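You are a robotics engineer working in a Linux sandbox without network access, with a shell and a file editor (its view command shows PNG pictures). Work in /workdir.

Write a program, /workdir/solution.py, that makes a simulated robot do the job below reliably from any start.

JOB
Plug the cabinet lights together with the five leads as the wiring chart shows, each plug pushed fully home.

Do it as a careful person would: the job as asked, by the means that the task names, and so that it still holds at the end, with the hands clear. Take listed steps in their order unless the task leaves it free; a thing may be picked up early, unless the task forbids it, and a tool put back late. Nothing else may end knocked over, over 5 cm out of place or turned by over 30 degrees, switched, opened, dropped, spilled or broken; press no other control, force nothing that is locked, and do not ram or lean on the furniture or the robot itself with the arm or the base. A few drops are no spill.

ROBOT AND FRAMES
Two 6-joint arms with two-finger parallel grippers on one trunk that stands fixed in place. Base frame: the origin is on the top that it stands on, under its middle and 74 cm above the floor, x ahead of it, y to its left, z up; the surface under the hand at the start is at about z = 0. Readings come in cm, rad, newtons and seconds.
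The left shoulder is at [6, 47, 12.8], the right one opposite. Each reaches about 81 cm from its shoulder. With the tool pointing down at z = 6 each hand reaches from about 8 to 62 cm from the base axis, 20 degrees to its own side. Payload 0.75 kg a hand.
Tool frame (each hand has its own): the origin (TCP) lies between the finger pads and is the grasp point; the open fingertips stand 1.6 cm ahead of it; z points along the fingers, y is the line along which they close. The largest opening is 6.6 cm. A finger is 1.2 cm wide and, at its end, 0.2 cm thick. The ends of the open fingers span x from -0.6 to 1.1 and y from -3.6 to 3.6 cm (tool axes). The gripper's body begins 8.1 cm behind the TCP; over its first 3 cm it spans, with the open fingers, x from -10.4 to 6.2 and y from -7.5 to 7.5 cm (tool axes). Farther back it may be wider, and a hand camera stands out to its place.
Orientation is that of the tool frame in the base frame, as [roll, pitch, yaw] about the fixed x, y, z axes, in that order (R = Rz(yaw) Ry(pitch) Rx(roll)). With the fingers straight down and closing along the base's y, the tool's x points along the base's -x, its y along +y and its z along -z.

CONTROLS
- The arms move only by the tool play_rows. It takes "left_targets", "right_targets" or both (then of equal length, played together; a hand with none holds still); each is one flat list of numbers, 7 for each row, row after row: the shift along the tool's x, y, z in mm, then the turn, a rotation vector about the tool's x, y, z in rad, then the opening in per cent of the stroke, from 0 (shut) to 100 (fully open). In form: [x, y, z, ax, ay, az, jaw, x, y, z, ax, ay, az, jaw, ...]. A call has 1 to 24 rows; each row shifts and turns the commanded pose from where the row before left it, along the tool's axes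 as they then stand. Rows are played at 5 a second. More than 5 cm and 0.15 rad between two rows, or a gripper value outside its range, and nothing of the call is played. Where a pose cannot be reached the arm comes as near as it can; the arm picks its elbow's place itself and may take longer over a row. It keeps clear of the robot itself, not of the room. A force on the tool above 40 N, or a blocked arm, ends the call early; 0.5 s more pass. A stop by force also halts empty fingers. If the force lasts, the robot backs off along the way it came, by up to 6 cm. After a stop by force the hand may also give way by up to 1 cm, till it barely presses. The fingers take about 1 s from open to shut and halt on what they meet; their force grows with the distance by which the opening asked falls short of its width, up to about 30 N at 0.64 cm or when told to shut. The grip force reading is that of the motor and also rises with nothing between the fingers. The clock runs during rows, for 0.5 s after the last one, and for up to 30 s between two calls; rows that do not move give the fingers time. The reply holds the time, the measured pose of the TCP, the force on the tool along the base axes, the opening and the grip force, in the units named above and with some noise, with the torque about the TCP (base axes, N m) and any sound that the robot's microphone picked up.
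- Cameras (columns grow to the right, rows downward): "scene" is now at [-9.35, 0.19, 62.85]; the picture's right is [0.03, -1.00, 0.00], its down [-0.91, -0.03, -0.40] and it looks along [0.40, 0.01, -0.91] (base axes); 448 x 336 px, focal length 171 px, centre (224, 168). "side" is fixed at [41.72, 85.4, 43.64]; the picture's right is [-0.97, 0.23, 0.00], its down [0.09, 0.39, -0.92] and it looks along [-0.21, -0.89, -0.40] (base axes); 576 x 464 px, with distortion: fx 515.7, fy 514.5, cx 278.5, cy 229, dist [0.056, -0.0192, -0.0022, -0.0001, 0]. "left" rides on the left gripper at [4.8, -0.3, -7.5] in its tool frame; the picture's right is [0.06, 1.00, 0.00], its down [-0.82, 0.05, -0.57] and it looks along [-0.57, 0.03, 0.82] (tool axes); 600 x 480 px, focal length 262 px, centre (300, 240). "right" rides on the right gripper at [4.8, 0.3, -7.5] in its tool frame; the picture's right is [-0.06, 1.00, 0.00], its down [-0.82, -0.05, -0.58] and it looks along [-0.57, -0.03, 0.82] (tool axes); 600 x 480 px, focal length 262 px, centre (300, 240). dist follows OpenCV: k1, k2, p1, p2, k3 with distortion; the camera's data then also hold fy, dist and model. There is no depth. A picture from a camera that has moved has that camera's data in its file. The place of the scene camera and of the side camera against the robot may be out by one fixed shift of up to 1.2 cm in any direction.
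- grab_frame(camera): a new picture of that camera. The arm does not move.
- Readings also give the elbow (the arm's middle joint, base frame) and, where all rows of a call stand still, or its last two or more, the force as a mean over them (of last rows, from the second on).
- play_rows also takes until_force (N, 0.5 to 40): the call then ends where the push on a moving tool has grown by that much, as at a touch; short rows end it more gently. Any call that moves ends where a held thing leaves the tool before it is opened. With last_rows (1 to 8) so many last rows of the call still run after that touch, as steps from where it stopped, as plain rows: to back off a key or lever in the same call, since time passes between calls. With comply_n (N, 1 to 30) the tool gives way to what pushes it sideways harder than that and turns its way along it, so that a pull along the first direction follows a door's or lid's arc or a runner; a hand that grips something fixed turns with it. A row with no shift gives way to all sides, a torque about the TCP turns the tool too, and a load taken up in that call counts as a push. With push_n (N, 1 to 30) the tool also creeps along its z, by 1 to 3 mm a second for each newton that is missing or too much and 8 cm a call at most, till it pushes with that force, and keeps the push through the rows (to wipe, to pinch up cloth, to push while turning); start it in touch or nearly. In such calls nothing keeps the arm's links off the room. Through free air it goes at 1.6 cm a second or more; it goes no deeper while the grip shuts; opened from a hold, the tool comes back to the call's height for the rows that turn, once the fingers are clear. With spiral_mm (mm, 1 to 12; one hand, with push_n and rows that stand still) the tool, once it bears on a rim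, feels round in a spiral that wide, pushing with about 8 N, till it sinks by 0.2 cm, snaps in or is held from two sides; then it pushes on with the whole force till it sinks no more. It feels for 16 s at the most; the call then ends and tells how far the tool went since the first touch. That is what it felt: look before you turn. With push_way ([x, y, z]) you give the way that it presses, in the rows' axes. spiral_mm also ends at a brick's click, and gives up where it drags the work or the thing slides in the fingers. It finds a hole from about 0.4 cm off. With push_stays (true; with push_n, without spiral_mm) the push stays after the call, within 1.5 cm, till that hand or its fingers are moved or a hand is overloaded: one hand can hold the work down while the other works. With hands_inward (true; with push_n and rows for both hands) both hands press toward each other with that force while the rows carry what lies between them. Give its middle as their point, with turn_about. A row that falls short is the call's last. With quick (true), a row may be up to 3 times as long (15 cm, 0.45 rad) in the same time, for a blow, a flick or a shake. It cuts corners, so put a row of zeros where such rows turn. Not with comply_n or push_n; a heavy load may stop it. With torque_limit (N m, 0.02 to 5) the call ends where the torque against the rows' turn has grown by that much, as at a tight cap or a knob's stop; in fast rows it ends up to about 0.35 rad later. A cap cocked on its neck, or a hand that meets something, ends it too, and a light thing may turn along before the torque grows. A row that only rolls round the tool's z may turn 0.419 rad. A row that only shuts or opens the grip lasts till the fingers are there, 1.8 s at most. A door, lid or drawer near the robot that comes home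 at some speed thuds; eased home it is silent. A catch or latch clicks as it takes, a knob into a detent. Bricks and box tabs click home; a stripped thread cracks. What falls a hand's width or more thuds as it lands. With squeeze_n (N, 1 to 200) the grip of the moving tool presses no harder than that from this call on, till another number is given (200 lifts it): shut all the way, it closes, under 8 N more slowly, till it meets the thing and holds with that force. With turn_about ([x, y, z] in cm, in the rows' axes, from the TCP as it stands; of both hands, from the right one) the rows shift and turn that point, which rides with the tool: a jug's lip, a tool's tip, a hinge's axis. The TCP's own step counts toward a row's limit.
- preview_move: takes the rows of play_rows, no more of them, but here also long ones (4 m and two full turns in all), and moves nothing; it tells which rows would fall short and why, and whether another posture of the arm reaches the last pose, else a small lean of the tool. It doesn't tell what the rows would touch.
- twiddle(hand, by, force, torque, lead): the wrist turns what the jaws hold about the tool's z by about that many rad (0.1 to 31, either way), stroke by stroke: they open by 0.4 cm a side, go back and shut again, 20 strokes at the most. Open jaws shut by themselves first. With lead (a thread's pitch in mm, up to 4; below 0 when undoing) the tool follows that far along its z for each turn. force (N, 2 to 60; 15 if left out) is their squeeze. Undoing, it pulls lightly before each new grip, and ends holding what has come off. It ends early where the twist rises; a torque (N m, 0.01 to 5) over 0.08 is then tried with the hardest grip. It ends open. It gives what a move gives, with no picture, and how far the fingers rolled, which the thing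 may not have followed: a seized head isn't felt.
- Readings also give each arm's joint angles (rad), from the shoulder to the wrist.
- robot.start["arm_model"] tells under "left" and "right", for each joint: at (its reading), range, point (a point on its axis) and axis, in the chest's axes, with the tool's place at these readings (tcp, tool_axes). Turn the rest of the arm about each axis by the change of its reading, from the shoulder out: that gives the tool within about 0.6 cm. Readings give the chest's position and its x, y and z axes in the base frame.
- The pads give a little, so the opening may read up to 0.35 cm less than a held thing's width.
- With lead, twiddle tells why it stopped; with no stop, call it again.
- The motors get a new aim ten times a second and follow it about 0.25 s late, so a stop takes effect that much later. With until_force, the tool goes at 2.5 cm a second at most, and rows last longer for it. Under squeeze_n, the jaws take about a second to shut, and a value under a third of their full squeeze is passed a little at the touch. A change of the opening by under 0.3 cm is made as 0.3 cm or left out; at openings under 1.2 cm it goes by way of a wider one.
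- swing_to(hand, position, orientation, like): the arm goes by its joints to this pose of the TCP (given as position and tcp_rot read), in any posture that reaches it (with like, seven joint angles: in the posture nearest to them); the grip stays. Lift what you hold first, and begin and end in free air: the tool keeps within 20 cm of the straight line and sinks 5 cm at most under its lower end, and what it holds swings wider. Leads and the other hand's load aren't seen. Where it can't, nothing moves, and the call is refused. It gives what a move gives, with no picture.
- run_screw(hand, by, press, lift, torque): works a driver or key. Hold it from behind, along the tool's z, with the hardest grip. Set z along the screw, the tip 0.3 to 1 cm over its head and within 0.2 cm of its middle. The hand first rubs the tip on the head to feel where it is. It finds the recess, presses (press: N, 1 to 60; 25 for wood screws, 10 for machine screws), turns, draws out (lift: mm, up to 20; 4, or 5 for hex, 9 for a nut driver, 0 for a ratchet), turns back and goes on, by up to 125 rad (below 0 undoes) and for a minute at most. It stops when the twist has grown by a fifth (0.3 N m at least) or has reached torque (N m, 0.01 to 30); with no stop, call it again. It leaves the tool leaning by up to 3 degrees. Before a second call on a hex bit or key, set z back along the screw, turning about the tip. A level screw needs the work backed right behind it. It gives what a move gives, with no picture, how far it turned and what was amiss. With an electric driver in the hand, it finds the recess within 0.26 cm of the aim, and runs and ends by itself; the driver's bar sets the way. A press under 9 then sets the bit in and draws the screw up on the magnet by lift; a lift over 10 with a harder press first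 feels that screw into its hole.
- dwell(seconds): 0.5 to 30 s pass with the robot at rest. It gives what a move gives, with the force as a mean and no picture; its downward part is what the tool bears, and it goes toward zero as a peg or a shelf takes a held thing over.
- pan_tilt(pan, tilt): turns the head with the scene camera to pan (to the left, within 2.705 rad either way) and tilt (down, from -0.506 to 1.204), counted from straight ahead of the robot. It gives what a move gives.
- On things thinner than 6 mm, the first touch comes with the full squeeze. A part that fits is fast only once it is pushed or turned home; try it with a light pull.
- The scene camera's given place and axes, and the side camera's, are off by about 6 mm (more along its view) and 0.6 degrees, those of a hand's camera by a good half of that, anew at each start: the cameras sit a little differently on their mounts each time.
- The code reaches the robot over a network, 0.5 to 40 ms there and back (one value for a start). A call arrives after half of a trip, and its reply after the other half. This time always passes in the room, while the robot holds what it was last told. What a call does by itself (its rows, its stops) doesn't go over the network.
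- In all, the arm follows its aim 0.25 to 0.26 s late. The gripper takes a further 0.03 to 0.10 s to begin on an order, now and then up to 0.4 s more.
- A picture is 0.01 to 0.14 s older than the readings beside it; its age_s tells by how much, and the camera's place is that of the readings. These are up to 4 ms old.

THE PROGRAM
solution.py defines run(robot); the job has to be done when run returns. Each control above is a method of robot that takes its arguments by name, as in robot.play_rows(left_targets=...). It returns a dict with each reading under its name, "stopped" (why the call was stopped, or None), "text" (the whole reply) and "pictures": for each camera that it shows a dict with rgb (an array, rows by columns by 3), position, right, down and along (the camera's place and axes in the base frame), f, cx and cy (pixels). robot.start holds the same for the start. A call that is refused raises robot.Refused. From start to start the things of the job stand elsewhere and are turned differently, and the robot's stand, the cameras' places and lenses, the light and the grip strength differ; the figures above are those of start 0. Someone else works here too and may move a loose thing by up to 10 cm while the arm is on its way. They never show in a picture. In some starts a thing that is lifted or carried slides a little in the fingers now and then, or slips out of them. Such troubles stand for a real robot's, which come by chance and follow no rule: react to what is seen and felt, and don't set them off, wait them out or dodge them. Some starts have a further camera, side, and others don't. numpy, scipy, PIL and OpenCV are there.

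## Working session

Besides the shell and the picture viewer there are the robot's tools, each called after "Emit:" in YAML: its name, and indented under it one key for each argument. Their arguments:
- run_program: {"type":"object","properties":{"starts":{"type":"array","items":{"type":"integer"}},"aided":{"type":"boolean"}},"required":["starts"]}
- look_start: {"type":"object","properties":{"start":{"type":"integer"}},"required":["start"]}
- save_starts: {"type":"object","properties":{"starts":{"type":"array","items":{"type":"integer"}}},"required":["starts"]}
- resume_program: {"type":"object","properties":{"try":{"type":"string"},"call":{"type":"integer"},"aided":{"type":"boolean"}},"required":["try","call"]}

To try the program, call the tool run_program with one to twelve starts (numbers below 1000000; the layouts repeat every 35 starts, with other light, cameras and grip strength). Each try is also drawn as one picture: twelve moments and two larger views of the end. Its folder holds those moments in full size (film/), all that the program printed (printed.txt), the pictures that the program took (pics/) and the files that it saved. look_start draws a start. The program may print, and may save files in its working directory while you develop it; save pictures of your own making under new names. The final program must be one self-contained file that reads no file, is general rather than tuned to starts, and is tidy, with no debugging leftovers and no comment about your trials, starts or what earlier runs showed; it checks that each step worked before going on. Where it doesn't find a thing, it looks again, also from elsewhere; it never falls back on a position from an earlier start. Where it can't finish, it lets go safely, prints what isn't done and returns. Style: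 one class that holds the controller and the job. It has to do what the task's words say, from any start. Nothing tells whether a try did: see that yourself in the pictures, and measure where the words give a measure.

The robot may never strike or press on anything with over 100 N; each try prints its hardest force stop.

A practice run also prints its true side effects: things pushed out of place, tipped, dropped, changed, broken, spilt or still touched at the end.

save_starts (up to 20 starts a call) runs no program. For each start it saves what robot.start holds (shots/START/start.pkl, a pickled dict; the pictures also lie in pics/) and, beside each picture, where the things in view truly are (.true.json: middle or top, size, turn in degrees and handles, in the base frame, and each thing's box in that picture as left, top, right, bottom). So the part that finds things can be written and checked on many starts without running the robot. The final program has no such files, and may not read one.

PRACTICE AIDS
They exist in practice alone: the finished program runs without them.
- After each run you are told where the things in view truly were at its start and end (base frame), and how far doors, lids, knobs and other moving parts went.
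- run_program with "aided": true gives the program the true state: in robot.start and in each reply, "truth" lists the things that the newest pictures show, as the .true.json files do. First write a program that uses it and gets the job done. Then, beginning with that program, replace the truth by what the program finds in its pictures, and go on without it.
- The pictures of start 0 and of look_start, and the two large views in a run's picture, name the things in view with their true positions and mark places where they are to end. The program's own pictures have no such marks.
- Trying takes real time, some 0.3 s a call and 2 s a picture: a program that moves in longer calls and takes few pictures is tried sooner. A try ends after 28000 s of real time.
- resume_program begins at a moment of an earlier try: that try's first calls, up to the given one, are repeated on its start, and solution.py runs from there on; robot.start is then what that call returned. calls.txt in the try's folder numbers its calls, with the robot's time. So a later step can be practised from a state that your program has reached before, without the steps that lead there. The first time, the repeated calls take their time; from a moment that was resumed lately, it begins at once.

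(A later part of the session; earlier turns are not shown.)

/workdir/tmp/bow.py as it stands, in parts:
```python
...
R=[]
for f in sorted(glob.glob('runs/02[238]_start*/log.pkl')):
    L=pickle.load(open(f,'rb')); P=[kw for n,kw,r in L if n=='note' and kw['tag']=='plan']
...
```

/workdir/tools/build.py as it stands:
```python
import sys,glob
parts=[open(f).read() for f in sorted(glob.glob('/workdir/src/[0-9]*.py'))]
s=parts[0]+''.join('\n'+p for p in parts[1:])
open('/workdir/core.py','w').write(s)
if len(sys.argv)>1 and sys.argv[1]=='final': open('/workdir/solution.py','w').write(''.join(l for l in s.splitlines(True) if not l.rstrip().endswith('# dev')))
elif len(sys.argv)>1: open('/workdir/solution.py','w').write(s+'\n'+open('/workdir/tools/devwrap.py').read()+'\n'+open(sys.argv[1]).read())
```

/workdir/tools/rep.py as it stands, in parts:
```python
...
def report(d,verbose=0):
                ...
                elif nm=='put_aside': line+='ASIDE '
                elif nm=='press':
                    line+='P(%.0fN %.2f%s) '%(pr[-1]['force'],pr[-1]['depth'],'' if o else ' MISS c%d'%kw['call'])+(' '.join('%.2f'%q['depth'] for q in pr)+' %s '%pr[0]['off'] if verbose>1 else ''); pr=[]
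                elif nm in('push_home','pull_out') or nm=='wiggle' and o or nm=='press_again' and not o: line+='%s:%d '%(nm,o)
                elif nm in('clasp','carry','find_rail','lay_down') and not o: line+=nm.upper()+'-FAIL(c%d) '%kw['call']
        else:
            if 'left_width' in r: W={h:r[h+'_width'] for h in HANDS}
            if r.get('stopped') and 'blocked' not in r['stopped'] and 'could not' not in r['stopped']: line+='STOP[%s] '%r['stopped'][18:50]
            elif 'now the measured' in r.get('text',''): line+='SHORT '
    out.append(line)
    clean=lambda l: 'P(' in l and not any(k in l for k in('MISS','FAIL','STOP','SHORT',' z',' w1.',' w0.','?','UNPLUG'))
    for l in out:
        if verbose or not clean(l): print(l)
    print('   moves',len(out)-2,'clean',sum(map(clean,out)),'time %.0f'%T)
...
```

Emit:
run_program:
  starts: [145,139,142,152,118,125,126,127,128,129]
  aided: true

```text
start 145: the program ran to its end; ended at 1473 s after 1280 calls; force stops 0; side effects: none; picture: runs/033_start145/film.png
truly, at the start (base frame, cm): red lead middle [10.7, 8.1, 0.3]; red plug middle [12.2, 21.1, 0.6], turned -85.0 degrees; red plug middle [9.2, -4.9, 0.6], turned -94.0 degrees; yellow lead middle [21.6, -26.1, 0.3]; yellow plug middle [23.1, -13.1, 0.6], turned -95.0 degrees; yellow plug middle [20.4, -39.1, 0.6], turned -92.0 degrees; white lead middle [25.9, -16.5, 0.2]; white plug middle [26.2, 3.5, 0.6], turned -86.0 degrees; white plug middle [27.1, -36.6, 0.6], turned -92.0 degrees; white lead middle [24.6, 12.6, 0.2]; white plug middle [29.2, 32.2, 0.6], turned -102.0 degrees; white plug middle [19.9, -6.9, 0.6], turned -104.0 degrees; white lead middle [26.5, -2.5, 0.4]; white plug middle [26.2, 17.4, 1.0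], turned 175.0 degrees; white plug middle [23.5, -22.2, 0.6], turned -103.0 degrees; wiring chart middle [52.6, -12.0, 13.3], turned -89.0 degrees
truly, at the end (base frame, cm): red lead middle [21.6, 14.9, 2.0]; red plug middle [28.7, 18.0, 3.4], turned 88.0 degrees; red plug middle [28.7, 12.5, 3.4], turned -44.0 degrees; yellow lead middle [21.6, 6.2, 1.8]; yellow plug middle [28.7, 3.5, 3.4], turned 175.0 degrees; yellow plug middle [28.7, 8.5, 3.4], turned -119.0 degrees; white lead middle [19.6, -20.0, 1.9]; white plug middle [28.6, -31.5, 3.5], turned -166.0 degrees; white plug middle [28.7, -8.5, 3.4], turned 91.0 degrees; white lead middle [18.7, -9.1, 2.4]; white plug middle [28.7, -15.5, 3.4], turned -153.0 degrees; white plug middle [28.7, -0.5, 3.4], turned 19.0 degrees; white lead middle [19.1, -13.6, 1.5]; white plug middle [28.7, -23.5, 3.4], turned -136.0 degrees; white plug middle [28.7, -4.5, 3.4], turned 25.0 degrees; wiring chart middle [52.6, -12.0, 13.3], turned -89.0 degrees
plugged 10 calls 1280
cpu 231 rss 400

start 139: the program ran to its end; ended at 1387 s after 1220 calls; force stops 0; side effects: none; picture: runs/033_start139/film.png
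truly, at the start (base frame, cm): red lead middle [27.1, 30.4, 0.3]; red plug middle [26.9, 43.5, 0.6], turned -78.0 degrees; red plug middle [27.2, 17.3, 0.6], turned -87.0 degrees; yellow lead middle [23.7, -14.1, 0.4]; yellow plug middle [24.8, -1.1, 0.7], turned -95.0 degrees; yellow plug middle [23.3, -27.2, 0.6], turned -158.0 degrees; white lead middle [9.6, -13.0, 0.2]; white plug middle [12.5, 6.9, 0.6], turned -93.0 degrees; white plug middle [6.6, -32.8, 0.6], turned -102.0 degrees; white lead middle [18.3, 14.4, 0.2]; white plug middle [24.1, 33.6, 0.6], turned -104.0 degrees; white plug middle [12.4, -4.8, 0.6], turned -111.0 degrees; white lead middle [23.5, 1.6, 0.2]; white plug middle [22.8, 21.6, 0.6], turned -85.0 degrees; white plug middle [24.4, -18.5, 0.6], turned -88.0 degrees; wiring chart middle [54.5, 3.2, 13.3], turned -99.0 degrees
truly, at the end (base frame, cm): red lead middle [21.6, 25.1, 1.9]; red plug middle [28.7, 28.0, 3.5], turned 163.0 degrees; red plug middle [28.7, 22.5, 3.4], turned -97.0 degrees; yellow lead middle [21.6, 16.0, 1.9]; yellow plug middle [28.7, 18.5, 3.4], turned 167.0 degrees; yellow plug middle [28.7, 13.5, 3.4], turned 113.0 degrees; white lead middle [19.0, -4.1, 1.5]; white plug middle [28.7, 5.5, 3.4], turned -68.0 degrees; white plug middle [28.7, -13.5, 3.5], turned 2.0 degrees; white lead middle [18.5, 1.8, 1.5]; white plug middle [28.7, -5.5, 3.4], turned -25.0 degrees; white plug middle [28.7, 9.5, 3.4], turned 103.0 degrees; white lead middle [19.8, -10.1, 1.5]; white plug middle [28.6, -21.5, 3.5], turned -174.0 degrees; white plug middle [28.7, 1.5, 3.4], turned 53.0 degrees; thirty-two amp breaker middle [15.5, -69.7, 3.9], turned -90.0 degrees
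plugged 10 calls 1220
cpu 211 rss 401

start 142: the program ran to its end; ended at 1577 s after 1344 calls; force stops 0; side effects: none; picture: runs/033_start142/film.png
truly, at the start (base frame, cm): red lead middle [22.6, 28.9, 0.3]; red plug middle [23.3, 42.0, 0.6], turned -82.0 degrees; red plug middle [21.9, 15.9, 0.6], turned -90.0 degrees; yellow lead middle [14.6, -7.4, 0.4]; yellow plug middle [8.5, 4.1, 0.6], turned -56.0 degrees; yellow plug middle [19.1, -19.7, 0.6], turned 150.0 degrees; white lead middle [11.1, -6.6, 0.2]; white plug middle [15.6, 13.0, 0.6], turned -90.0 degrees; white plug middle [5.7, -25.9, 0.6], turned -104.0 degrees; white lead middle [27.9, 18.9, 0.2]; white plug middle [27.8, 39.0, 0.6], turned -87.0 degrees; white plug middle [28.1, -1.2, 0.6], turned -94.0 degrees; white lead middle [30.1, 5.6, 0.2]; white plug middle [30.7, 25.7, 0.6], turned -89.0 degrees; white plug middle [29.4, -14.4, 0.6], turned -95.0 degrees; wiring chart middle [61.0, 8.9, 13.3], turned -88.0 degrees
truly, at the end (base frame, cm): red lead middle [26.6, 24.9, 1.9]; red plug middle [33.7, 22.5, 3.4], turned -152.0 degrees; red plug middle [33.7, 28.0, 3.4], turned -96.0 degrees; yellow lead middle [27.8, 17.3, 1.8]; yellow plug middle [33.7, 18.5, 3.4], turned -147.0 degrees; yellow plug middle [33.7, 13.5, 3.4], turned 109.0 degrees; white lead middle [24.7, -9.8, 1.6]; white plug middle [33.7, -21.5, 3.4], turned -101.0 degrees; white plug middle [33.7, 1.5, 3.4], turned 87.0 degrees; white lead middle [24.1, -4.3, 1.4]; white plug middle [33.7, 5.5, 3.4], turned -66.0 degrees; white plug middle [33.6, -13.5, 3.5], turned 19.0 degrees; white lead middle [23.7, 1.3, 1.6]; white plug middle [33.7, -5.5, 3.4], turned -90.0 degrees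; white plug middle [33.7, 9.5, 3.4], turned -175.0 degrees; thirty-two amp breaker middle [20.5, -69.7, 3.9], turned -90.0 degrees
plugged 10 calls 1344
cpu 242 rss 406

start 152: the program ran to its end; ended at 1414 s after 1222 calls; force stops 0; side effects: none; picture: runs/033_start152/film.png
truly, at the start (base frame, cm): red lead middle [16.3, 24.2, 0.3]; red plug middle [21.4, 36.2, 0.6], turned -101.0 degrees; red plug middle [11.3, 12.1, 0.6], turned -110.0 degrees; yellow lead middle [27.7, -18.6, 0.3]; yellow plug middle [24.4, -6.0, 0.6], turned -67.0 degrees; yellow plug middle [31.4, -31.2, 0.6], turned -72.0 degrees; white lead middle [19.4, -15.2, 0.2]; white plug middle [22.5, 4.6, 0.6], turned -95.0 degrees; white plug middle [16.2, -35.0, 0.6], turned -103.0 degrees; white lead middle [23.9, 14.2, 0.2]; white plug middle [28.6, 33.7, 0.6], turned -100.0 degrees; white plug middle [19.3, -5.3, 0.6], turned -109.0 degrees; white lead middle [31.0, -3.0, 0.2]; white plug middle [31.7, 17.1, 0.6], turned -90.0 degrees; white plug middle [32.4, -22.9, 0.6], turned -87.0 degrees; wiring chart middle [58.8, 2.7, 13.3], turned -80.0 degrees
truly, at the end (base frame, cm): red lead middle [26.5, 20.0, 2.4]; red plug middle [33.6, 17.5, 3.5], turned 170.0 degrees; red plug middle [33.7, 23.0, 3.4], turned -38.0 degrees; yellow lead middle [26.7, 11.4, 1.9]; yellow plug middle [33.6, 13.5, 3.5], turned 173.0 degrees; yellow plug middle [33.7, 8.5, 3.4], turned -150.0 degrees; white lead middle [27.3, -11.5, 2.7]; white plug middle [33.7, 0.5, 3.4], turned 49.0 degrees; white plug middle [33.7, -18.5, 3.4], turned -13.0 degrees; white lead middle [24.8, -15.3, 1.5]; white plug middle [33.7, -3.5, 3.4], turned 77.0 degrees; white plug middle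 [33.6, -26.5, 3.5], turned 6.0 degrees; white lead middle [31.0, 1.2, 2.9]; white plug middle [33.7, 4.5, 3.4], turned 155.0 degrees; white plug middle [33.7, -10.5, 3.4], turned -89.0 degrees; blank module middle [33.5, -77.2, 3.6], turned -90.0 degrees
plugged 10 calls 1222
cpu 215 rss 406

start 118: the program ran to its end; ended at 1584 s after 1355 calls; force stops 0; side effects: none; picture: runs/033_start118/film.png
truly, at the start (base frame, cm): red lead middle [18.6, 25.1, 0.3]; red plug middle [15.9, 37.9, 0.6], turned -67.0 degrees; red plug middle [21.3, 12.3, 0.6], turned -76.0 degrees; yellow lead middle [13.1, -12.6, 0.3]; yellow plug middle [7.9, -0.6, 0.6], turned -56.0 degrees; yellow plug middle [18.4, -24.6, 0.6], turned -62.0 degrees; white lead middle [13.2, -10.5, 0.3]; white plug middle [13.1, 9.4, 0.6], turned -101.0 degrees; white plug middle [12.7, -30.4, 0.6], turned -81.0 degrees; white lead middle [28.6, 31.2, 0.2]; white plug middle [28.5, 51.2, 0.6], turned -87.0 degrees; white plug middle [28.6, 11.1, 0.6], turned -94.0 degrees; white lead middle [29.5, 1.5, 0.2]; white plug middle [30.0, 21.6, 0.6], turned -88.0 degrees; white plug middle [29.0, -18.5, 0.6], turned -94.0 degrees; wiring chart middle [56.8, 7.3, 13.3], turned -87.0 degrees
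truly, at the end (base frame, cm): red lead middle [26.6, 25.1, 2.0]; red plug middle [33.7, 22.5, 3.4], turned 148.0 degrees; red plug middle [33.7, 28.0, 3.5], turned -19.0 degrees; yellow lead middle [27.6, 16.1, 1.6]; yellow plug middle [33.7, 18.5, 3.4], turned 96.0 degrees; yellow plug middle [33.7, 13.5, 3.4], turned -14.0 degrees; white lead middle [24.2, -4.6, 1.4]; white plug middle [33.7, 5.5, 3.4], turned 76.0 degrees; white plug middle [33.7, -13.5, 3.4], turned 88.0 degrees; white lead middle [23.5, 1.7, 1.5]; white plug middle [33.7, -5.5, 3.4], turned 113.0 degrees; white plug middle [33.7, 9.5, 3.4], turned -128.0 degrees; white lead middle [24.8, -10.2, 1.5]; white plug middle [33.6, 1.5, 3.5], turned -179.0 degrees; white plug middle [33.6, -21.5, 3.5], turned -3.0 degrees; thirty-two amp breaker middle [20.5, -69.7, 3.9], turned -90.0 degrees
plugged 10 calls 1355
cpu 227 rss 405

start 125: the program ran to its end; ended at 1673 s after 1437 calls; force stops 0; side effects: none; picture: runs/033_start125/film.png
truly, at the start (base frame, cm): red lead middle [15.2, 24.3, 0.4]; red plug middle [21.0, 36.1, 0.6], turned -114.0 degrees; red plug middle [9.9, 12.4, 0.6], turned -117.0 degrees; yellow lead middle [30.0, -18.9, 0.3]; yellow plug middle [27.9, -6.0, 0.6], turned -72.0 degrees; yellow plug middle [32.4, -31.7, 0.6], turned -77.0 degrees; white lead middle [17.9, -4.7, 0.2]; white plug middle [22.8, 14.8, 0.6], turned -99.0 degrees; white plug middle [13.0, -24.2, 0.6], turned -108.0 degrees; white lead middle [15.3, 17.8, 0.2]; white plug middle [16.1, 37.7, 0.6], turned -87.0 degrees; white plug middle [15.1, -2.3, 0.6], turned -97.0 degrees; white lead middle [31.3, 1.9, 0.2]; white plug middle [31.5, 21.9, 0.6], turned -88.0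 degrees; white plug middle [33.0, -18.1, 0.6], turned -80.0 degrees; wiring chart middle [59.2, -4.7, 13.3], turned -83.0 degrees
truly, at the end (base frame, cm): red lead middle [26.6, 25.3, 2.0]; red plug middle [33.7, 22.5, 3.4], turned 160.0 degrees; red plug middle [33.7, 28.0, 3.4], turned 67.0 degrees; yellow lead middle [26.6, 16.1, 2.0]; yellow plug middle [33.7, 18.5, 3.4], turned 145.0 degrees; yellow plug middle [33.7, 13.5, 3.4], turned -16.0 degrees; white lead middle [24.7, -10.0, 1.4]; white plug middle [33.6, -21.5, 3.4], turned -156.0 degrees; white plug middle [33.6, 1.5, 3.4], turned -54.0 degrees; white lead middle [24.1, -4.4, 1.5]; white plug middle [33.7, 5.5, 3.4], turned 72.0 degrees; white plug middle [33.7, -13.5, 3.4], turned -41.0 degrees; white lead middle [29.2, 5.2, 1.9]; white plug middle [33.7, 9.6, 3.4], turned 88.0 degrees; white plug middle [33.6, -5.5, 3.4], turned 89.0 degrees; thirty-two amp breaker middle [20.5, -69.7, 3.9], turned -90.0 degrees
plugged 10 calls 1437
cpu 289 rss 406

start 126: the program ran to its end; ended at 1478 s after 1284 calls; force stops 0; side effects: none; picture: runs/033_start126/film.png
truly, at the start (base frame, cm): red lead middle [14.4, 22.9, 0.3]; red plug middle [19.3, 35.0, 0.6], turned -128.0 degrees; red plug middle [9.5, 10.8, 0.6], turned -95.0 degrees; yellow lead middle [29.2, -19.3, 0.3]; yellow plug middle [26.1, -6.6, 0.6], turned -70.0 degrees; yellow plug middle [32.8, -31.9, 0.6], turned -78.0 degrees; white lead middle [21.0, -18.9, 0.2]; white plug middle [19.7, 1.1, 0.6], turned -81.0 degrees; white plug middle [22.3, -39.0, 0.6], turned -90.0 degrees; white lead middle [14.3, 8.2, 0.3]; white plug middle [9.9, 27.7, 0.6], turned -71.0 degrees; white plug middle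 [16.0, -11.7, 0.6], turned -61.0 degrees; white lead middle [27.6, -4.4, 0.2]; white plug middle [23.6, 15.2, 0.6], turned -75.0 degrees; white plug middle [31.6, -24.1, 0.6], turned -80.0 degrees; wiring chart middle [61.1, 1.8, 13.3], turned -95.0 degrees
truly, at the end (base frame, cm): red lead middle [26.6, 20.0, 1.9]; red plug middle [33.7, 17.5, 3.4], turned 150.0 degrees; red plug middle [33.7, 23.0, 3.4], turned -91.0 degrees; yellow lead middle [28.1, 12.4, 1.7]; yellow plug middle [33.7, 8.5, 3.4], turned 45.0 degrees; yellow plug middle [33.7, 13.5, 3.4], turned -48.0 degrees; white lead middle [24.0, -9.1, 1.5]; white plug middle [33.7, 0.5, 3.4], turned 174.0 degrees; white plug middle [33.7, -18.5, 3.4], turned 20.0 degrees; white lead middle [23.6, -3.1, 1.4]; white plug middle [33.7, -10.5, 3.4], turned -115.0 degrees; white plug middle [33.7, 4.5, 3.4], turned -85.0 degrees; white lead middle [24.7, -15.1, 1.8]; white plug middle [33.6, -26.5, 3.5], turned -175.0 degrees; white plug middle [33.7, -3.5, 3.4], turned -90.0 degrees; thirty-two amp breaker middle [20.5, -74.7, 3.9], turned -90.0 degrees
plugged 10 calls 1284
cpu 208 rss 405

start 127: the program ran to its end; ended at 1545 s after 1357 calls; force stops 0; side effects: none; picture: runs/033_start127/film.png
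truly, at the start (base frame, cm): red lead middle [16.8, 25.3, 0.3]; red plug middle [17.1, 38.4, 0.6], turned -80.0 degrees; red plug middle [16.6, 12.3, 0.6], turned -88.0 degrees; yellow lead middle [30.1, -23.8, 0.3]; yellow plug middle [27.8, -10.9, 0.6], turned -73.0 degrees; yellow plug middle [32.5, -36.7, 0.6], turned -79.0 degrees; white lead middle [15.6, -13.1, 0.2]; white plug middle [13.6, 6.9, 0.6], turned -79.0 degrees; white plug middle [17.5, -33.1, 0.6], turned -88.0 degrees; white lead middle [27.8, 26.9, 0.2]; white plug middle [31.1, 46.7, 0.6], turned -96.0 degrees; white plug middle [24.6, 7.1, 0.6], turned -104.0 degrees; white lead middle [30.3, -0.7, 0.2]; white plug middle [29.4, 19.3, 0.6], turned -84.0 degrees; white plug middle [31.2, -20.8, 0.6], turned -90.0 degrees; wiring chart middle [59.9, -1.0, 13.3], turned -81.0 degrees
truly, at the end (base frame, cm): red lead middle [26.4, 20.1, 2.5]; red plug middle [33.7, 17.5, 3.4], turned 117.0 degrees; red plug middle [33.7, 23.0, 3.4], turned -136.0 degrees; yellow lead middle [27.9, 10.4, 1.7]; yellow plug middle [33.6, 8.5, 3.5], turned 173.0 degrees; yellow plug middle [33.6, 13.6, 3.4], turned 19.0 degrees; white lead middle [23.6, -2.8, 1.4]; white plug middle [33.7, -10.5, 3.4], turned 63.0 degrees; white plug middle [33.7, 4.5, 3.4], turned -160.0 degrees; white lead middle [24.8, -15.3, 1.7]; white plug middle [33.6, -26.4, 3.5], turned -165.0 degrees; white plug middle [33.7, -3.5, 3.4], turned 131.0 degrees; white lead middle [24.1, -9.0, 1.4]; white plug middle [33.6, -18.4, 3.4], turned 179.0 degrees; white plug middle [33.6, 0.5, 3.5], turned 7.0 degrees; thirty-two amp breaker middle [20.5, -74.7, 3.9], turned -90.0 degrees
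plugged 10 calls 1357
cpu 233 rss 425

start 128: the program ran to its end; ended at 1526 s after 1329 calls; force stops 0; side effects: none; picture: runs/033_start128/film.png
truly, at the start (base frame, cm): red lead middle [15.5, 24.7, 0.3]; red plug middle [17.0, 37.7, 0.6], turned -86.0 degrees; red plug middle [13.9, 11.7, 0.6], turned -94.0 degrees; yellow lead middle [28.3, -25.1, 0.3]; yellow plug middle [26.7, -12.1, 0.6], turned -75.0 degrees; yellow plug middle [30.2, -38.0, 0.6], turned -82.0 degrees; white lead middle [16.5, -12.1, 0.2]; white plug middle [18.1, 7.9, 0.6], turned -89.0 degrees; white plug middle [14.9, -32.1, 0.6], turned -98.0 degrees; white lead middle [24.4, 18.9, 0.2]; white plug middle [23.4, 39.0, 0.6], turned -84.0 degrees; white plug middle [25.3, -1.1, 0.6], turned -92.0 degrees; white lead middle [31.0, -3.3, 0.2]; white plug middle [32.0, 16.7, 0.6], turned -90.0 degrees; white plug middle [30.0, -23.3, 0.6], turned -96.0 degrees; wiring chart middle [57.9, -8.2, 13.3], turned -91.0 degrees
truly, at the end (base frame, cm): red lead middle [26.5, 19.9, 2.4]; red plug middle [33.7, 17.5, 3.4], turned 67.0 degrees; red plug middle [33.7, 23.0, 3.5], turned -4.0 degrees; yellow lead middle [27.5, 12.7, 2.2]; yellow plug middle [33.7, 8.5, 3.4], turned 85.0 degrees; yellow plug middle [33.7, 13.5, 3.5], turned -2.0 degrees; white lead middle [23.6, -3.0, 1.5]; white plug middle [33.7, -10.5, 3.5], turned 168.0 degrees; white plug middle [33.7, 4.5, 3.4], turned -53.0 degrees; white lead middle [24.1, -9.6, 1.5]; white plug middle [33.6, -18.5, 3.5], turned 173.0 degrees; white plug middle [33.7, 0.5, 3.4], turned -43.0 degrees; white lead middle [24.9, -14.6, 1.9]; white plug middle [33.7, -26.5, 3.5], turned -159.0 degrees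; white plug middle [33.7, -3.5, 3.4], turned -47.0 degrees; thirty-two amp breaker middle [20.5, -74.7, 3.9], turned -90.0 degrees
plugged 10 calls 1329
cpu 229 rss 399

start 129: the program ran to its end; ended at 1496 s after 1284 calls; force stops 0; side effects: none; picture: runs/033_start129/film.png
truly, at the start (base frame, cm): red lead middle [12.9, 12.6, 0.3]; red plug middle [13.0, 25.7, 0.6], turned -79.0 degrees; red plug middle [12.9, -0.4, 0.6], turned -88.0 degrees; yellow lead middle [24.5, -26.9, 0.6]; yellow plug middle [15.6, -17.7, 0.6], turned -53.0 degrees; yellow plug middle [29.5, -38.6, 0.6], turned -58.0 degrees; white lead middle [26.4, -9.0, 0.2]; white plug middle [27.4, 11.0, 0.6], turned -88.0 degrees; white plug middle [25.4, -29.0, 0.6], turned 135.0 degrees; white lead middle [32.6, 25.3, 0.2]; white plug middle [33.2, 45.3, 0.6], turned -89.0 degrees; white plug middle [31.9, 5.2, 0.6], turned -96.0 degrees; white lead middle [29.9, 4.6, 0.2]; white plug middle [28.9, 24.6, 0.6], turned -84.0 degrees; white plug middle [30.8, -15.5, 0.6], turned -90.0 degrees; wiring chart middle [59.3, 1.0, 13.3], turned -97.0 degrees
truly, at the end (base frame, cm): red lead middle [26.4, 20.1, 2.3]; red plug middle [33.7, 17.5, 3.4], turned 27.0 degrees; red plug middle [33.7, 23.0, 3.4], turned -91.0 degrees; yellow lead middle [27.7, 12.7, 2.1]; yellow plug middle [33.7, 8.5, 3.4], turned 91.0 degrees; yellow plug middle [33.6, 13.5, 3.5], turned -10.0 degrees; white lead middle [23.6, -3.2, 1.5]; white plug middle [33.6, 4.5, 3.5], turned 167.0 degrees; white plug middle [33.7, -10.5, 3.4], turned 26.0 degrees; white lead middle [24.1, -9.7, 1.5]; white plug middle [33.7, -18.5, 3.4], turned -95.0 degrees; white plug middle [33.7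, 0.5, 3.4], turned -147.0 degrees; white lead middle [24.8, -15.1, 1.6]; white plug middle [33.6, -3.5, 3.5], turned -171.0 degrees; white plug middle [33.6, -26.5, 3.5], turned 10.0 degrees; thirty-two amp breaker middle [20.5, -74.7, 3.9], turned -90.0 degrees
plugged 10 calls 1284
cpu 214 rss 409
```

```bash
cd /workdir && mkdir -p tmp/src_033 && cp src/* tmp/src_033/ && python3 tools/build.py final && cp solution.py tmp/final_033.py
sed -i "s/'SHORT '/'SHORT '/; s/            if r.get('stopped'): line+=.*/            if r.get('stopped') and 'blocked' not in r['stopped'] and 'could not' not in r['stopped']: line+='STOP[%s] '%r['stopped'][18:50]/; s/elif nm in('wiggle','push_home','pull_out')/elif nm in('push_home','pull_out') or nm=='wiggle' and o or nm=='press_again' and not o/" tools/rep.py; ./py tools/rep.py 0 runs/033_start* | cut -c1-200; sed -i "s/02\[238\]_start/033_start/" tmp/bow.py; ./py tmp/bow.py | head -12
```

```text
== runs/033_start118
cal 0.13 
c61 [w3 w3 w4 y5 r1] l r (22,12,280°) >driUT $4 P[12 16] P(25N 0.65 MISS c113) wiggle:1 push_home:1 
c386 [w-2 w'-2 w-1 y1] l w (22,0,50°) >spl C $2 P(18N 0.74) SHORT SHORT SHORT SHORT SHORT SHORT 
c569 [w'-2 w-1 y1] l w (18,1,50°) >spl B $2 P(20N 0.89) SHORT SHORT SHORT SHORT SHORT SHORT 
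c654 [w-1 y-2] l w (29,52,85°) >lig A roll $14 P[20 20] P(10N -0.13 MISS c707) P(18N 0.86) SHORT SHORT SHORT SHORT SHORT SHORT 
c771 [w'-2 y-1] l w (20,17,50°) >spl A $2 P(20N 0.74) SHORT SHORT SHORT 
c857 [y-1] r y (19,-24,295°) >SHIFT along 0 turn 0 to [14  4] $16 P[ 14 -20] 
c920 [y-1] l y (14,4,50°) >splIN $4 P[12 24] z0.80 p8 P(25N 0.83) 
c1116 [] none plugged 10 SHORT SHORT SHORT SHORT SHORT SHORT SHORT SHORT SHORT SHORT SHORT SHORT SHORT SHORT SHORT SHORT SHORT 
c1354 [] none plugged 10 
   moves 12 clean 4 time 1584
== runs/033_start125
cal 0.13 
c248 [w-4 w-2 w-2 r-5] r w (14,-24,260°) >spl C lean(0, 0, 0.2) $8 P[ 18 -24] P(18N 0.87) SHORT SHORT SHORT SHORT SHORT SHORT 
c436 [w-4 w-2 r-5] l w (31,23,90°) >lig A lean(0, -0.25, 0) $13 P[20 22] 
c471 [w-4 w-2 r-5] l w (31,23,90°) >lig A lean(0, -0.25, 0) $20 P[20 22] 
c507 [w-4 w-2 r-5] l w (31,23,90°) >lig A lean(0, -0.25, 0) $27 P[20 22] 
c733 [w-4 w-2] l w (31,23,90°) >SHIFT along 6 turn 3 to [26 28] $29 P[26 -6] 
c796 [w-4 w-1] l w (28,-2,310°) >lig A roll $15 P[20 20] z0.88 p7 SHORT P(18N 0.38 MISS c850) SHORT SHORT SHORT SHORT SHORT wiggle:1 push_home:1 SHORT SHORT SHORT SHORT SHORT SHORT 
c917 [w-4 w'-1] l w (19,17,205°) >spl A $2 P(12N 0.71) SHORT SHORT 
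c1109 [w'-2] l w (18,2,45°) >spl B $2 P(18N 0.97) SHORT SHORT SHORT SHORT SHORT SHORT 
c1195 [] none plugged 10 SHORT SHORT SHORT SHORT SHORT SHORT SHORT SHORT SHORT SHORT SHORT SHORT SHORT SHORT SHORT SHORT SHORT 
c1436 [] none plugged 10 
   moves 15 clean 6 time 1673
== runs/033_start126
cal 0.13 
c61 [w2 w3 w3 y4 r1] l r (10,11,250°) >driUT lean(0, 0, 0.2) $8 P[12 12] P(25N 0.93 MISS c113) wiggle:1 push_home:1 
c264 [w-4 w-3 w-2 y-4] l y (27,-7,105°) >splIN lean(0, 0, -0.2) high $10 P[12 20] P(15N 0.97) SHORT SHORT SHORT 
c360 [w-4 w-3 w-3 y'-4] l y (11,19,145°) >senUT $2 P(25N 0.98 MISS c416) wiggle:1 push_home:1 
c480 [w-4 w-3 w-3] r w (20,1,95°) >spl B $5 P[ 18 -24] P(18N 0.85) SHORT SHORT SHORT SHORT SHORT SHORT 
c667 [w-4 w-3] r w (32,-24,280°) >spl C lean(0.2, 0, 0) $9 P[ 24 -30] SHORT P(20N 0.71) SHORT SHORT SHORT SHORT SHORT SHORT 
c859 [w-4] r w (17,-12,270°) >spl A roll $14 P[ 18 -22] SHORT P(18N 0.47) SHORT SHORT SHORT SHORT SHORT SHORT 
c965 [w'-3] r w (18,-18,305°) >lig A $2 P(15N 0.85) SHORT 
c1049 [] none plugged 10 SHORT SHORT SHORT SHORT SHORT SHORT SHORT SHORT SHORT SHORT SHORT SHORT SHORT SHORT SHORT SHORT SHORT SHORT 
c1283 [] none plugged 10 
   moves 11 clean 3 time 1478
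== runs/033_start127
cal 0.13 
c61 [w2 w3 w3 y3 r1] r w (31,-20,275°) >spl B $7 P[ 24 -26] SHORT P(18N 0.51) SHORT SHORT SHORT SHORT SHORT SHORT 
c247 [w-4 w-3 y-2 r-5] r w (24,7,260°) >spl C lean(0, 0, 0.2) $8 P[ 26 -30] SHORT P(20N 0.44) SHORT SHORT SHORT SHORT SHORT SHORT 
c437 [w-4 y-1 r-5] l r (16,12,270°) >driUT $5 P[22  4] P(12N 0.46 MISS c483) P(10N 0.27 MISS c497) P(10N 0.42 MISS c511) P(25N 0.67) 
c666 [w-4 y-2] r y (28,-11,100°) >SHIFT along 0 turn 0 to [20  2] $16 P[ 12 -22] 
c823 [w-4 y'-4] l y (10,18,140°) >senUT $2 P(25N 0.97 MISS c878) wiggle:1 push_home:1 
c942 [w-4] r w (18,-33,280°) >spl A lean(0, -0.25, 0) $14 P[ 18 -22] P(18N 0.96) SHORT SHORT SHORT SHORT SHORT SHORT 
c1038 [w'-3] r w (18,-19,305°) >lig A $2 P(12N 0.91) SHORT SHORT 
c1123 [] none plugged 10 SHORT SHORT SHORT SHORT SHORT SHORT SHORT SHORT SHORT SHORT SHORT SHORT SHORT SHORT SHORT SHORT SHORT SHORT 
c1356 [] none plugged 10 
   moves 12 clean 4 time 1545
== runs/033_start128
cal 0.12 
c61 [w2 w3 w4 y1 r0] r w (26,-1,275°) >spl B $7 P[ 22 -26] P(12N 0.71) SHORT SHORT SHORT SHORT SHORT SHORT 
c247 [w-4 w-2 y-4 r-5] r w (30,-24,270°) >spl C $6 P[ 24 -30] P(20N 0.63) SHORT SHORT SHORT SHORT SHORT SHORT 
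c352 [w-4 w'-2 y-2 r-5] r w (28,-26,310°) >lig C high $4 z0.93 p-6 P(10N 0.09 MISS c386) P(10N 0.07 MISS c400) P(25N 0.70 MISS c421) wiggle:1 push_home:1 
c662 [w-4 y-3] r y (27,-12,95°) >SHIFT along 0 turn 0 to [24  2] $16 P[ 20 -24] 
c723 [w-3 y-5] l y (24,2,70°) >splIN $4 P[12 20] z1.02 p15 P(15N 0.83) SHORT SHORT SHORT SHORT 
c915 [w-4] r w (15,-32,265°) >spl A lean(0, -0.25, 0) $12 P[ 18 -22] P(12N 0.66) SHORT SHORT SHORT SHORT SHORT SHORT 
c1009 [w'-3] r w (18,-19,305°) >lig A $2 P(15N 0.76) SHORT SHORT 
c1095 [] none plugged 10 SHORT SHORT SHORT SHORT SHORT SHORT SHORT SHORT SHORT SHORT SHORT SHORT SHORT SHORT SHORT SHORT SHORT SHORT SHORT 
c1328 [] none plugged 10 
   moves 12 clean 4 time 1526
== runs/033_start129
cal 0.13 
c163 [w-3 w-2 w'-2 y-0 r-5] r w (22,0,70°) >spl C high $5 P(20N 0.91) SHORT SHORT SHORT SHORT SHORT SHORT 
c251 [w-2 w-2 y-3 r-5] r w (32,5,270°) >spl B lean(0.2, 0, 0) $11 P[ 18 -26] SHORT P(18N 0.54) SHORT SHORT SHORT SHORT SHORT SHORT 
c356 [w'-3 w-2 y-0 r-5] r w (19,-23,310°) >lig B $1 z0.82 p9 P(15N 0.97) 
c533 [w-2 y-3 r'-5] l r (13,10,230°) >senIN $1 P(25N 0.89 MISS c579) wiggle:1 push_home:1 
c643 [w-2 y-4] r w (27,11,90°) >spl A lean(0, -0.25, 0) $15 P[ 18 -26] P(10N 0.62) SHORT SHORT SHORT SHORT SHORT SHORT 
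c739 [w'-3 y8] r w (17,-25,285°) >lig A $2 P(15N 0.83) SHORT 
c824 [y6] l y (18,-2,110°) >splIN lean(0, 0, 0.2) high $11 P[12 20] P(18N 0.96) SHORT SHORT SHORT SHORT SHORT 
c924 [y'-4] l y (11,19,145°) >senUT $2 P(25N 0.76 MISS c979) wiggle:1 push_home:1 
c1044 [] none plugged 10 SHORT SHORT SHORT SHORT SHORT SHORT SHORT SHORT SHORT SHORT SHORT SHORT SHORT SHORT SHORT SHORT SHORT SHORT SHORT SHORT SHORT 
c1283 [] none plugged 10 
   moves 11 clean 2 time 1496
== runs/033_start139
cal 0.14 
c245 [w-4 w-2 w-0 r-5] r w (24,-19,275°) >spl C $6 P[ 14 -24] SHORT P(18N 0.44) SHORT SHORT SHORT SHORT SHORT SHORT 
c431 [w-2 w2/7 r-5] r w (12,7,80°) >spl B lean(0, 0, 0.2) $12 P[ 16 -22] P(15N 1.02) SHORT SHORT SHORT SHORT SHORT SHORT 
c617 [w-2 r-5] l w (24,34,70°) >lig A $11 P[16 22] P(18N 1.00) SHORT SHORT SHORT SHORT SHORT SHORT 
c718 [w'-3 r-5] l w (16,19,50°) >spl A $2 P(18N 0.94) SHORT SHORT 
c988 [] none plugged 10 SHORT SHORT SHORT SHORT SHORT SHORT SHORT SHORT SHORT SHORT SHORT SHORT SHORT SHORT SHORT SHORT 
c1219 [] none plugged 10 
   moves 11 clean 6 time 1387
== runs/033_start142
cal 0.14 
c168 [w-4 w-3 w'-1 y-2 r-5] l w (20,2,50°) >spl B $2 P(15N 0.70) SHORT SHORT SHORT SHORT SHORT SHORT 
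c255 [w-3 w-3 y-3 r-5] l w (31,26,85°) >lig A roll $16 P[18 22] SHORT P(15N 0.29 MISS c309) SHORT SHORT SHORT SHORT SHORT wiggle:1 push_home:1 SHORT SHORT SHORT SHORT SHORT SHORT 
c376 [w-3 w'-3 y-5 r-5] l w (20,18,70°) >spl A $2 P(20N 0.69) SHORT SHORT 
c649 [w-3 y-4] r y (19,-20,285°) >SHIFT along 0 turn 0 to [26  0] $15 P[ 16 -24] 
c713 [w-4 y0] l y (26,0,65°) >splIN $4 P[12 24] z0.79 p9 P(10N -0.15 MISS c759) P(15N 0.87) 
c918 [w-4] r w (6,-26,250°) >spl C $8 P[ 18 -24] P(18N 0.80) SHORT SHORT SHORT SHORT SHORT SHORT 
c1109 [] none plugged 10 SHORT SHORT SHORT SHORT SHORT SHORT SHORT SHORT SHORT SHORT SHORT SHORT SHORT SHORT SHORT SHORT 
c1343 [] none plugged 10 
   moves 12 clean 5 time 1577
== runs/033_start145
cal 0.13 
c61 [w3 w5 w5 y1 r1] r y (23,-13,80°) >SHIFT along 0 turn 0 to [16  2] $18 P[ 14 -22] 
c122 [w-3 w-1 w-1 y-4 r-5] r w (20,-7,260°) >spl A lean(0, 0, 0.2) $9 P[ 20 -28] P(12N 0.88) SHORT SHORT SHORT SHORT SHORT SHORT 
c308 [w-3 w-2 y-5 r-5] r w (24,-23,260°) >spl B $7 P[ 20 -28] P(20N 0.88) SHORT SHORT SHORT SHORT SHORT SHORT 
c599 [w'-2 y-1 r-6] r w (21,-9,40°) >spl C $2 P(18N 0.87) SHORT SHORT SHORT SHORT 
c684 [y-4 r-5] l y (16,2,50°) >splIN $7 P[20 22] z0.76 p7 P(18N 0.85) SHORT SHORT SHORT SHORT SHORT SHORT 
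c778 [y'-4 r-5] l y (17,21,85°) >senUT $2 P(20N 0.86) SHORT SHORT SHORT 
c1047 [] none plugged 10 SHORT SHORT SHORT SHORT SHORT SHORT SHORT SHORT SHORT SHORT SHORT SHORT SHORT SHORT SHORT SHORT SHORT SHORT SHORT 
c1279 [] none plugged 10 
   moves 12 clean 5 time 1473
== runs/033_start152
cal 0.15 
c158 [w-4 w-3 w-3 y'-4 r-5] l y (11,24,140°) >splIN $2 P(12N 0.67) SHORT SHORT SHORT SHORT 
c352 [w-4 w'-3 w-2 r-5] r w (18,-2,70°) >spl C $2 P(15N 0.79) SHORT SHORT SHORT SHORT SHORT SHORT 
c435 [w-4 w-2 r-5] r w (22,5,75°) >spl B $6 P[ 18 -26] P(12N 0.78) SHORT SHORT SHORT SHORT SHORT SHORT 
c618 [w-2 r-5] l w (32,17,85°) >spl A lean(-0.2, 0, 0) $21 P[14  4] P(12N 0.70) SHORT SHORT SHORT SHORT SHORT SHORT 
c982 [] none plugged 10 SHORT SHORT SHORT SHORT SHORT SHORT SHORT SHORT SHORT SHORT SHORT SHORT SHORT SHORT SHORT SHORT SHORT SHORT SHORT SHORT 
c1221 [] none plugged 10 
   moves 11 clean 6 time 1414
30 rail, planned dist, dy, plug dist, yaw, nearest, farthest, doubt
0 10 1 plug dist-plan [-1.2 -1.2 -1.2] nearest [9.1 9.1 9.1]
10 13 6 plug dist-plan [-3.3 -1.  -0.3] nearest [8.72 8.91 9.24]
13 16 8 plug dist-plan [-2.03 -0.3   1.09] nearest [9.09 9.1  9.23]
16 19 14 plug dist-plan [-1.74 -0.5   0.84] nearest [8.89 9.01 9.36]
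19 30 1 plug dist-plan [-4.5 -4.5 -4.5] nearest [2.75 2.75 2.75]
033_start152 618 left [ 35.  21.  -0.  16. 150.   3.   7.  25.]
[(2, 35), (5, 30), (12, 35), (13, 35), (20, 35), (21, 35), (22, 35), (23, 35), (24, 35), (34, 30)]
```

```bash
cd /workdir && cmp solution.py tmp/final_033.py && wc solution.py && awk 'length > 120 {print FILENAME": "FNR": "length}' solution.py; ./py -m pyflakes solution.py 2>&1 | head; grep -n "dev\b\|truth\|open(" solution.py | head
```

```text
 1602 11005 91883 solution.py
python3.13: No module named pyflakes
```

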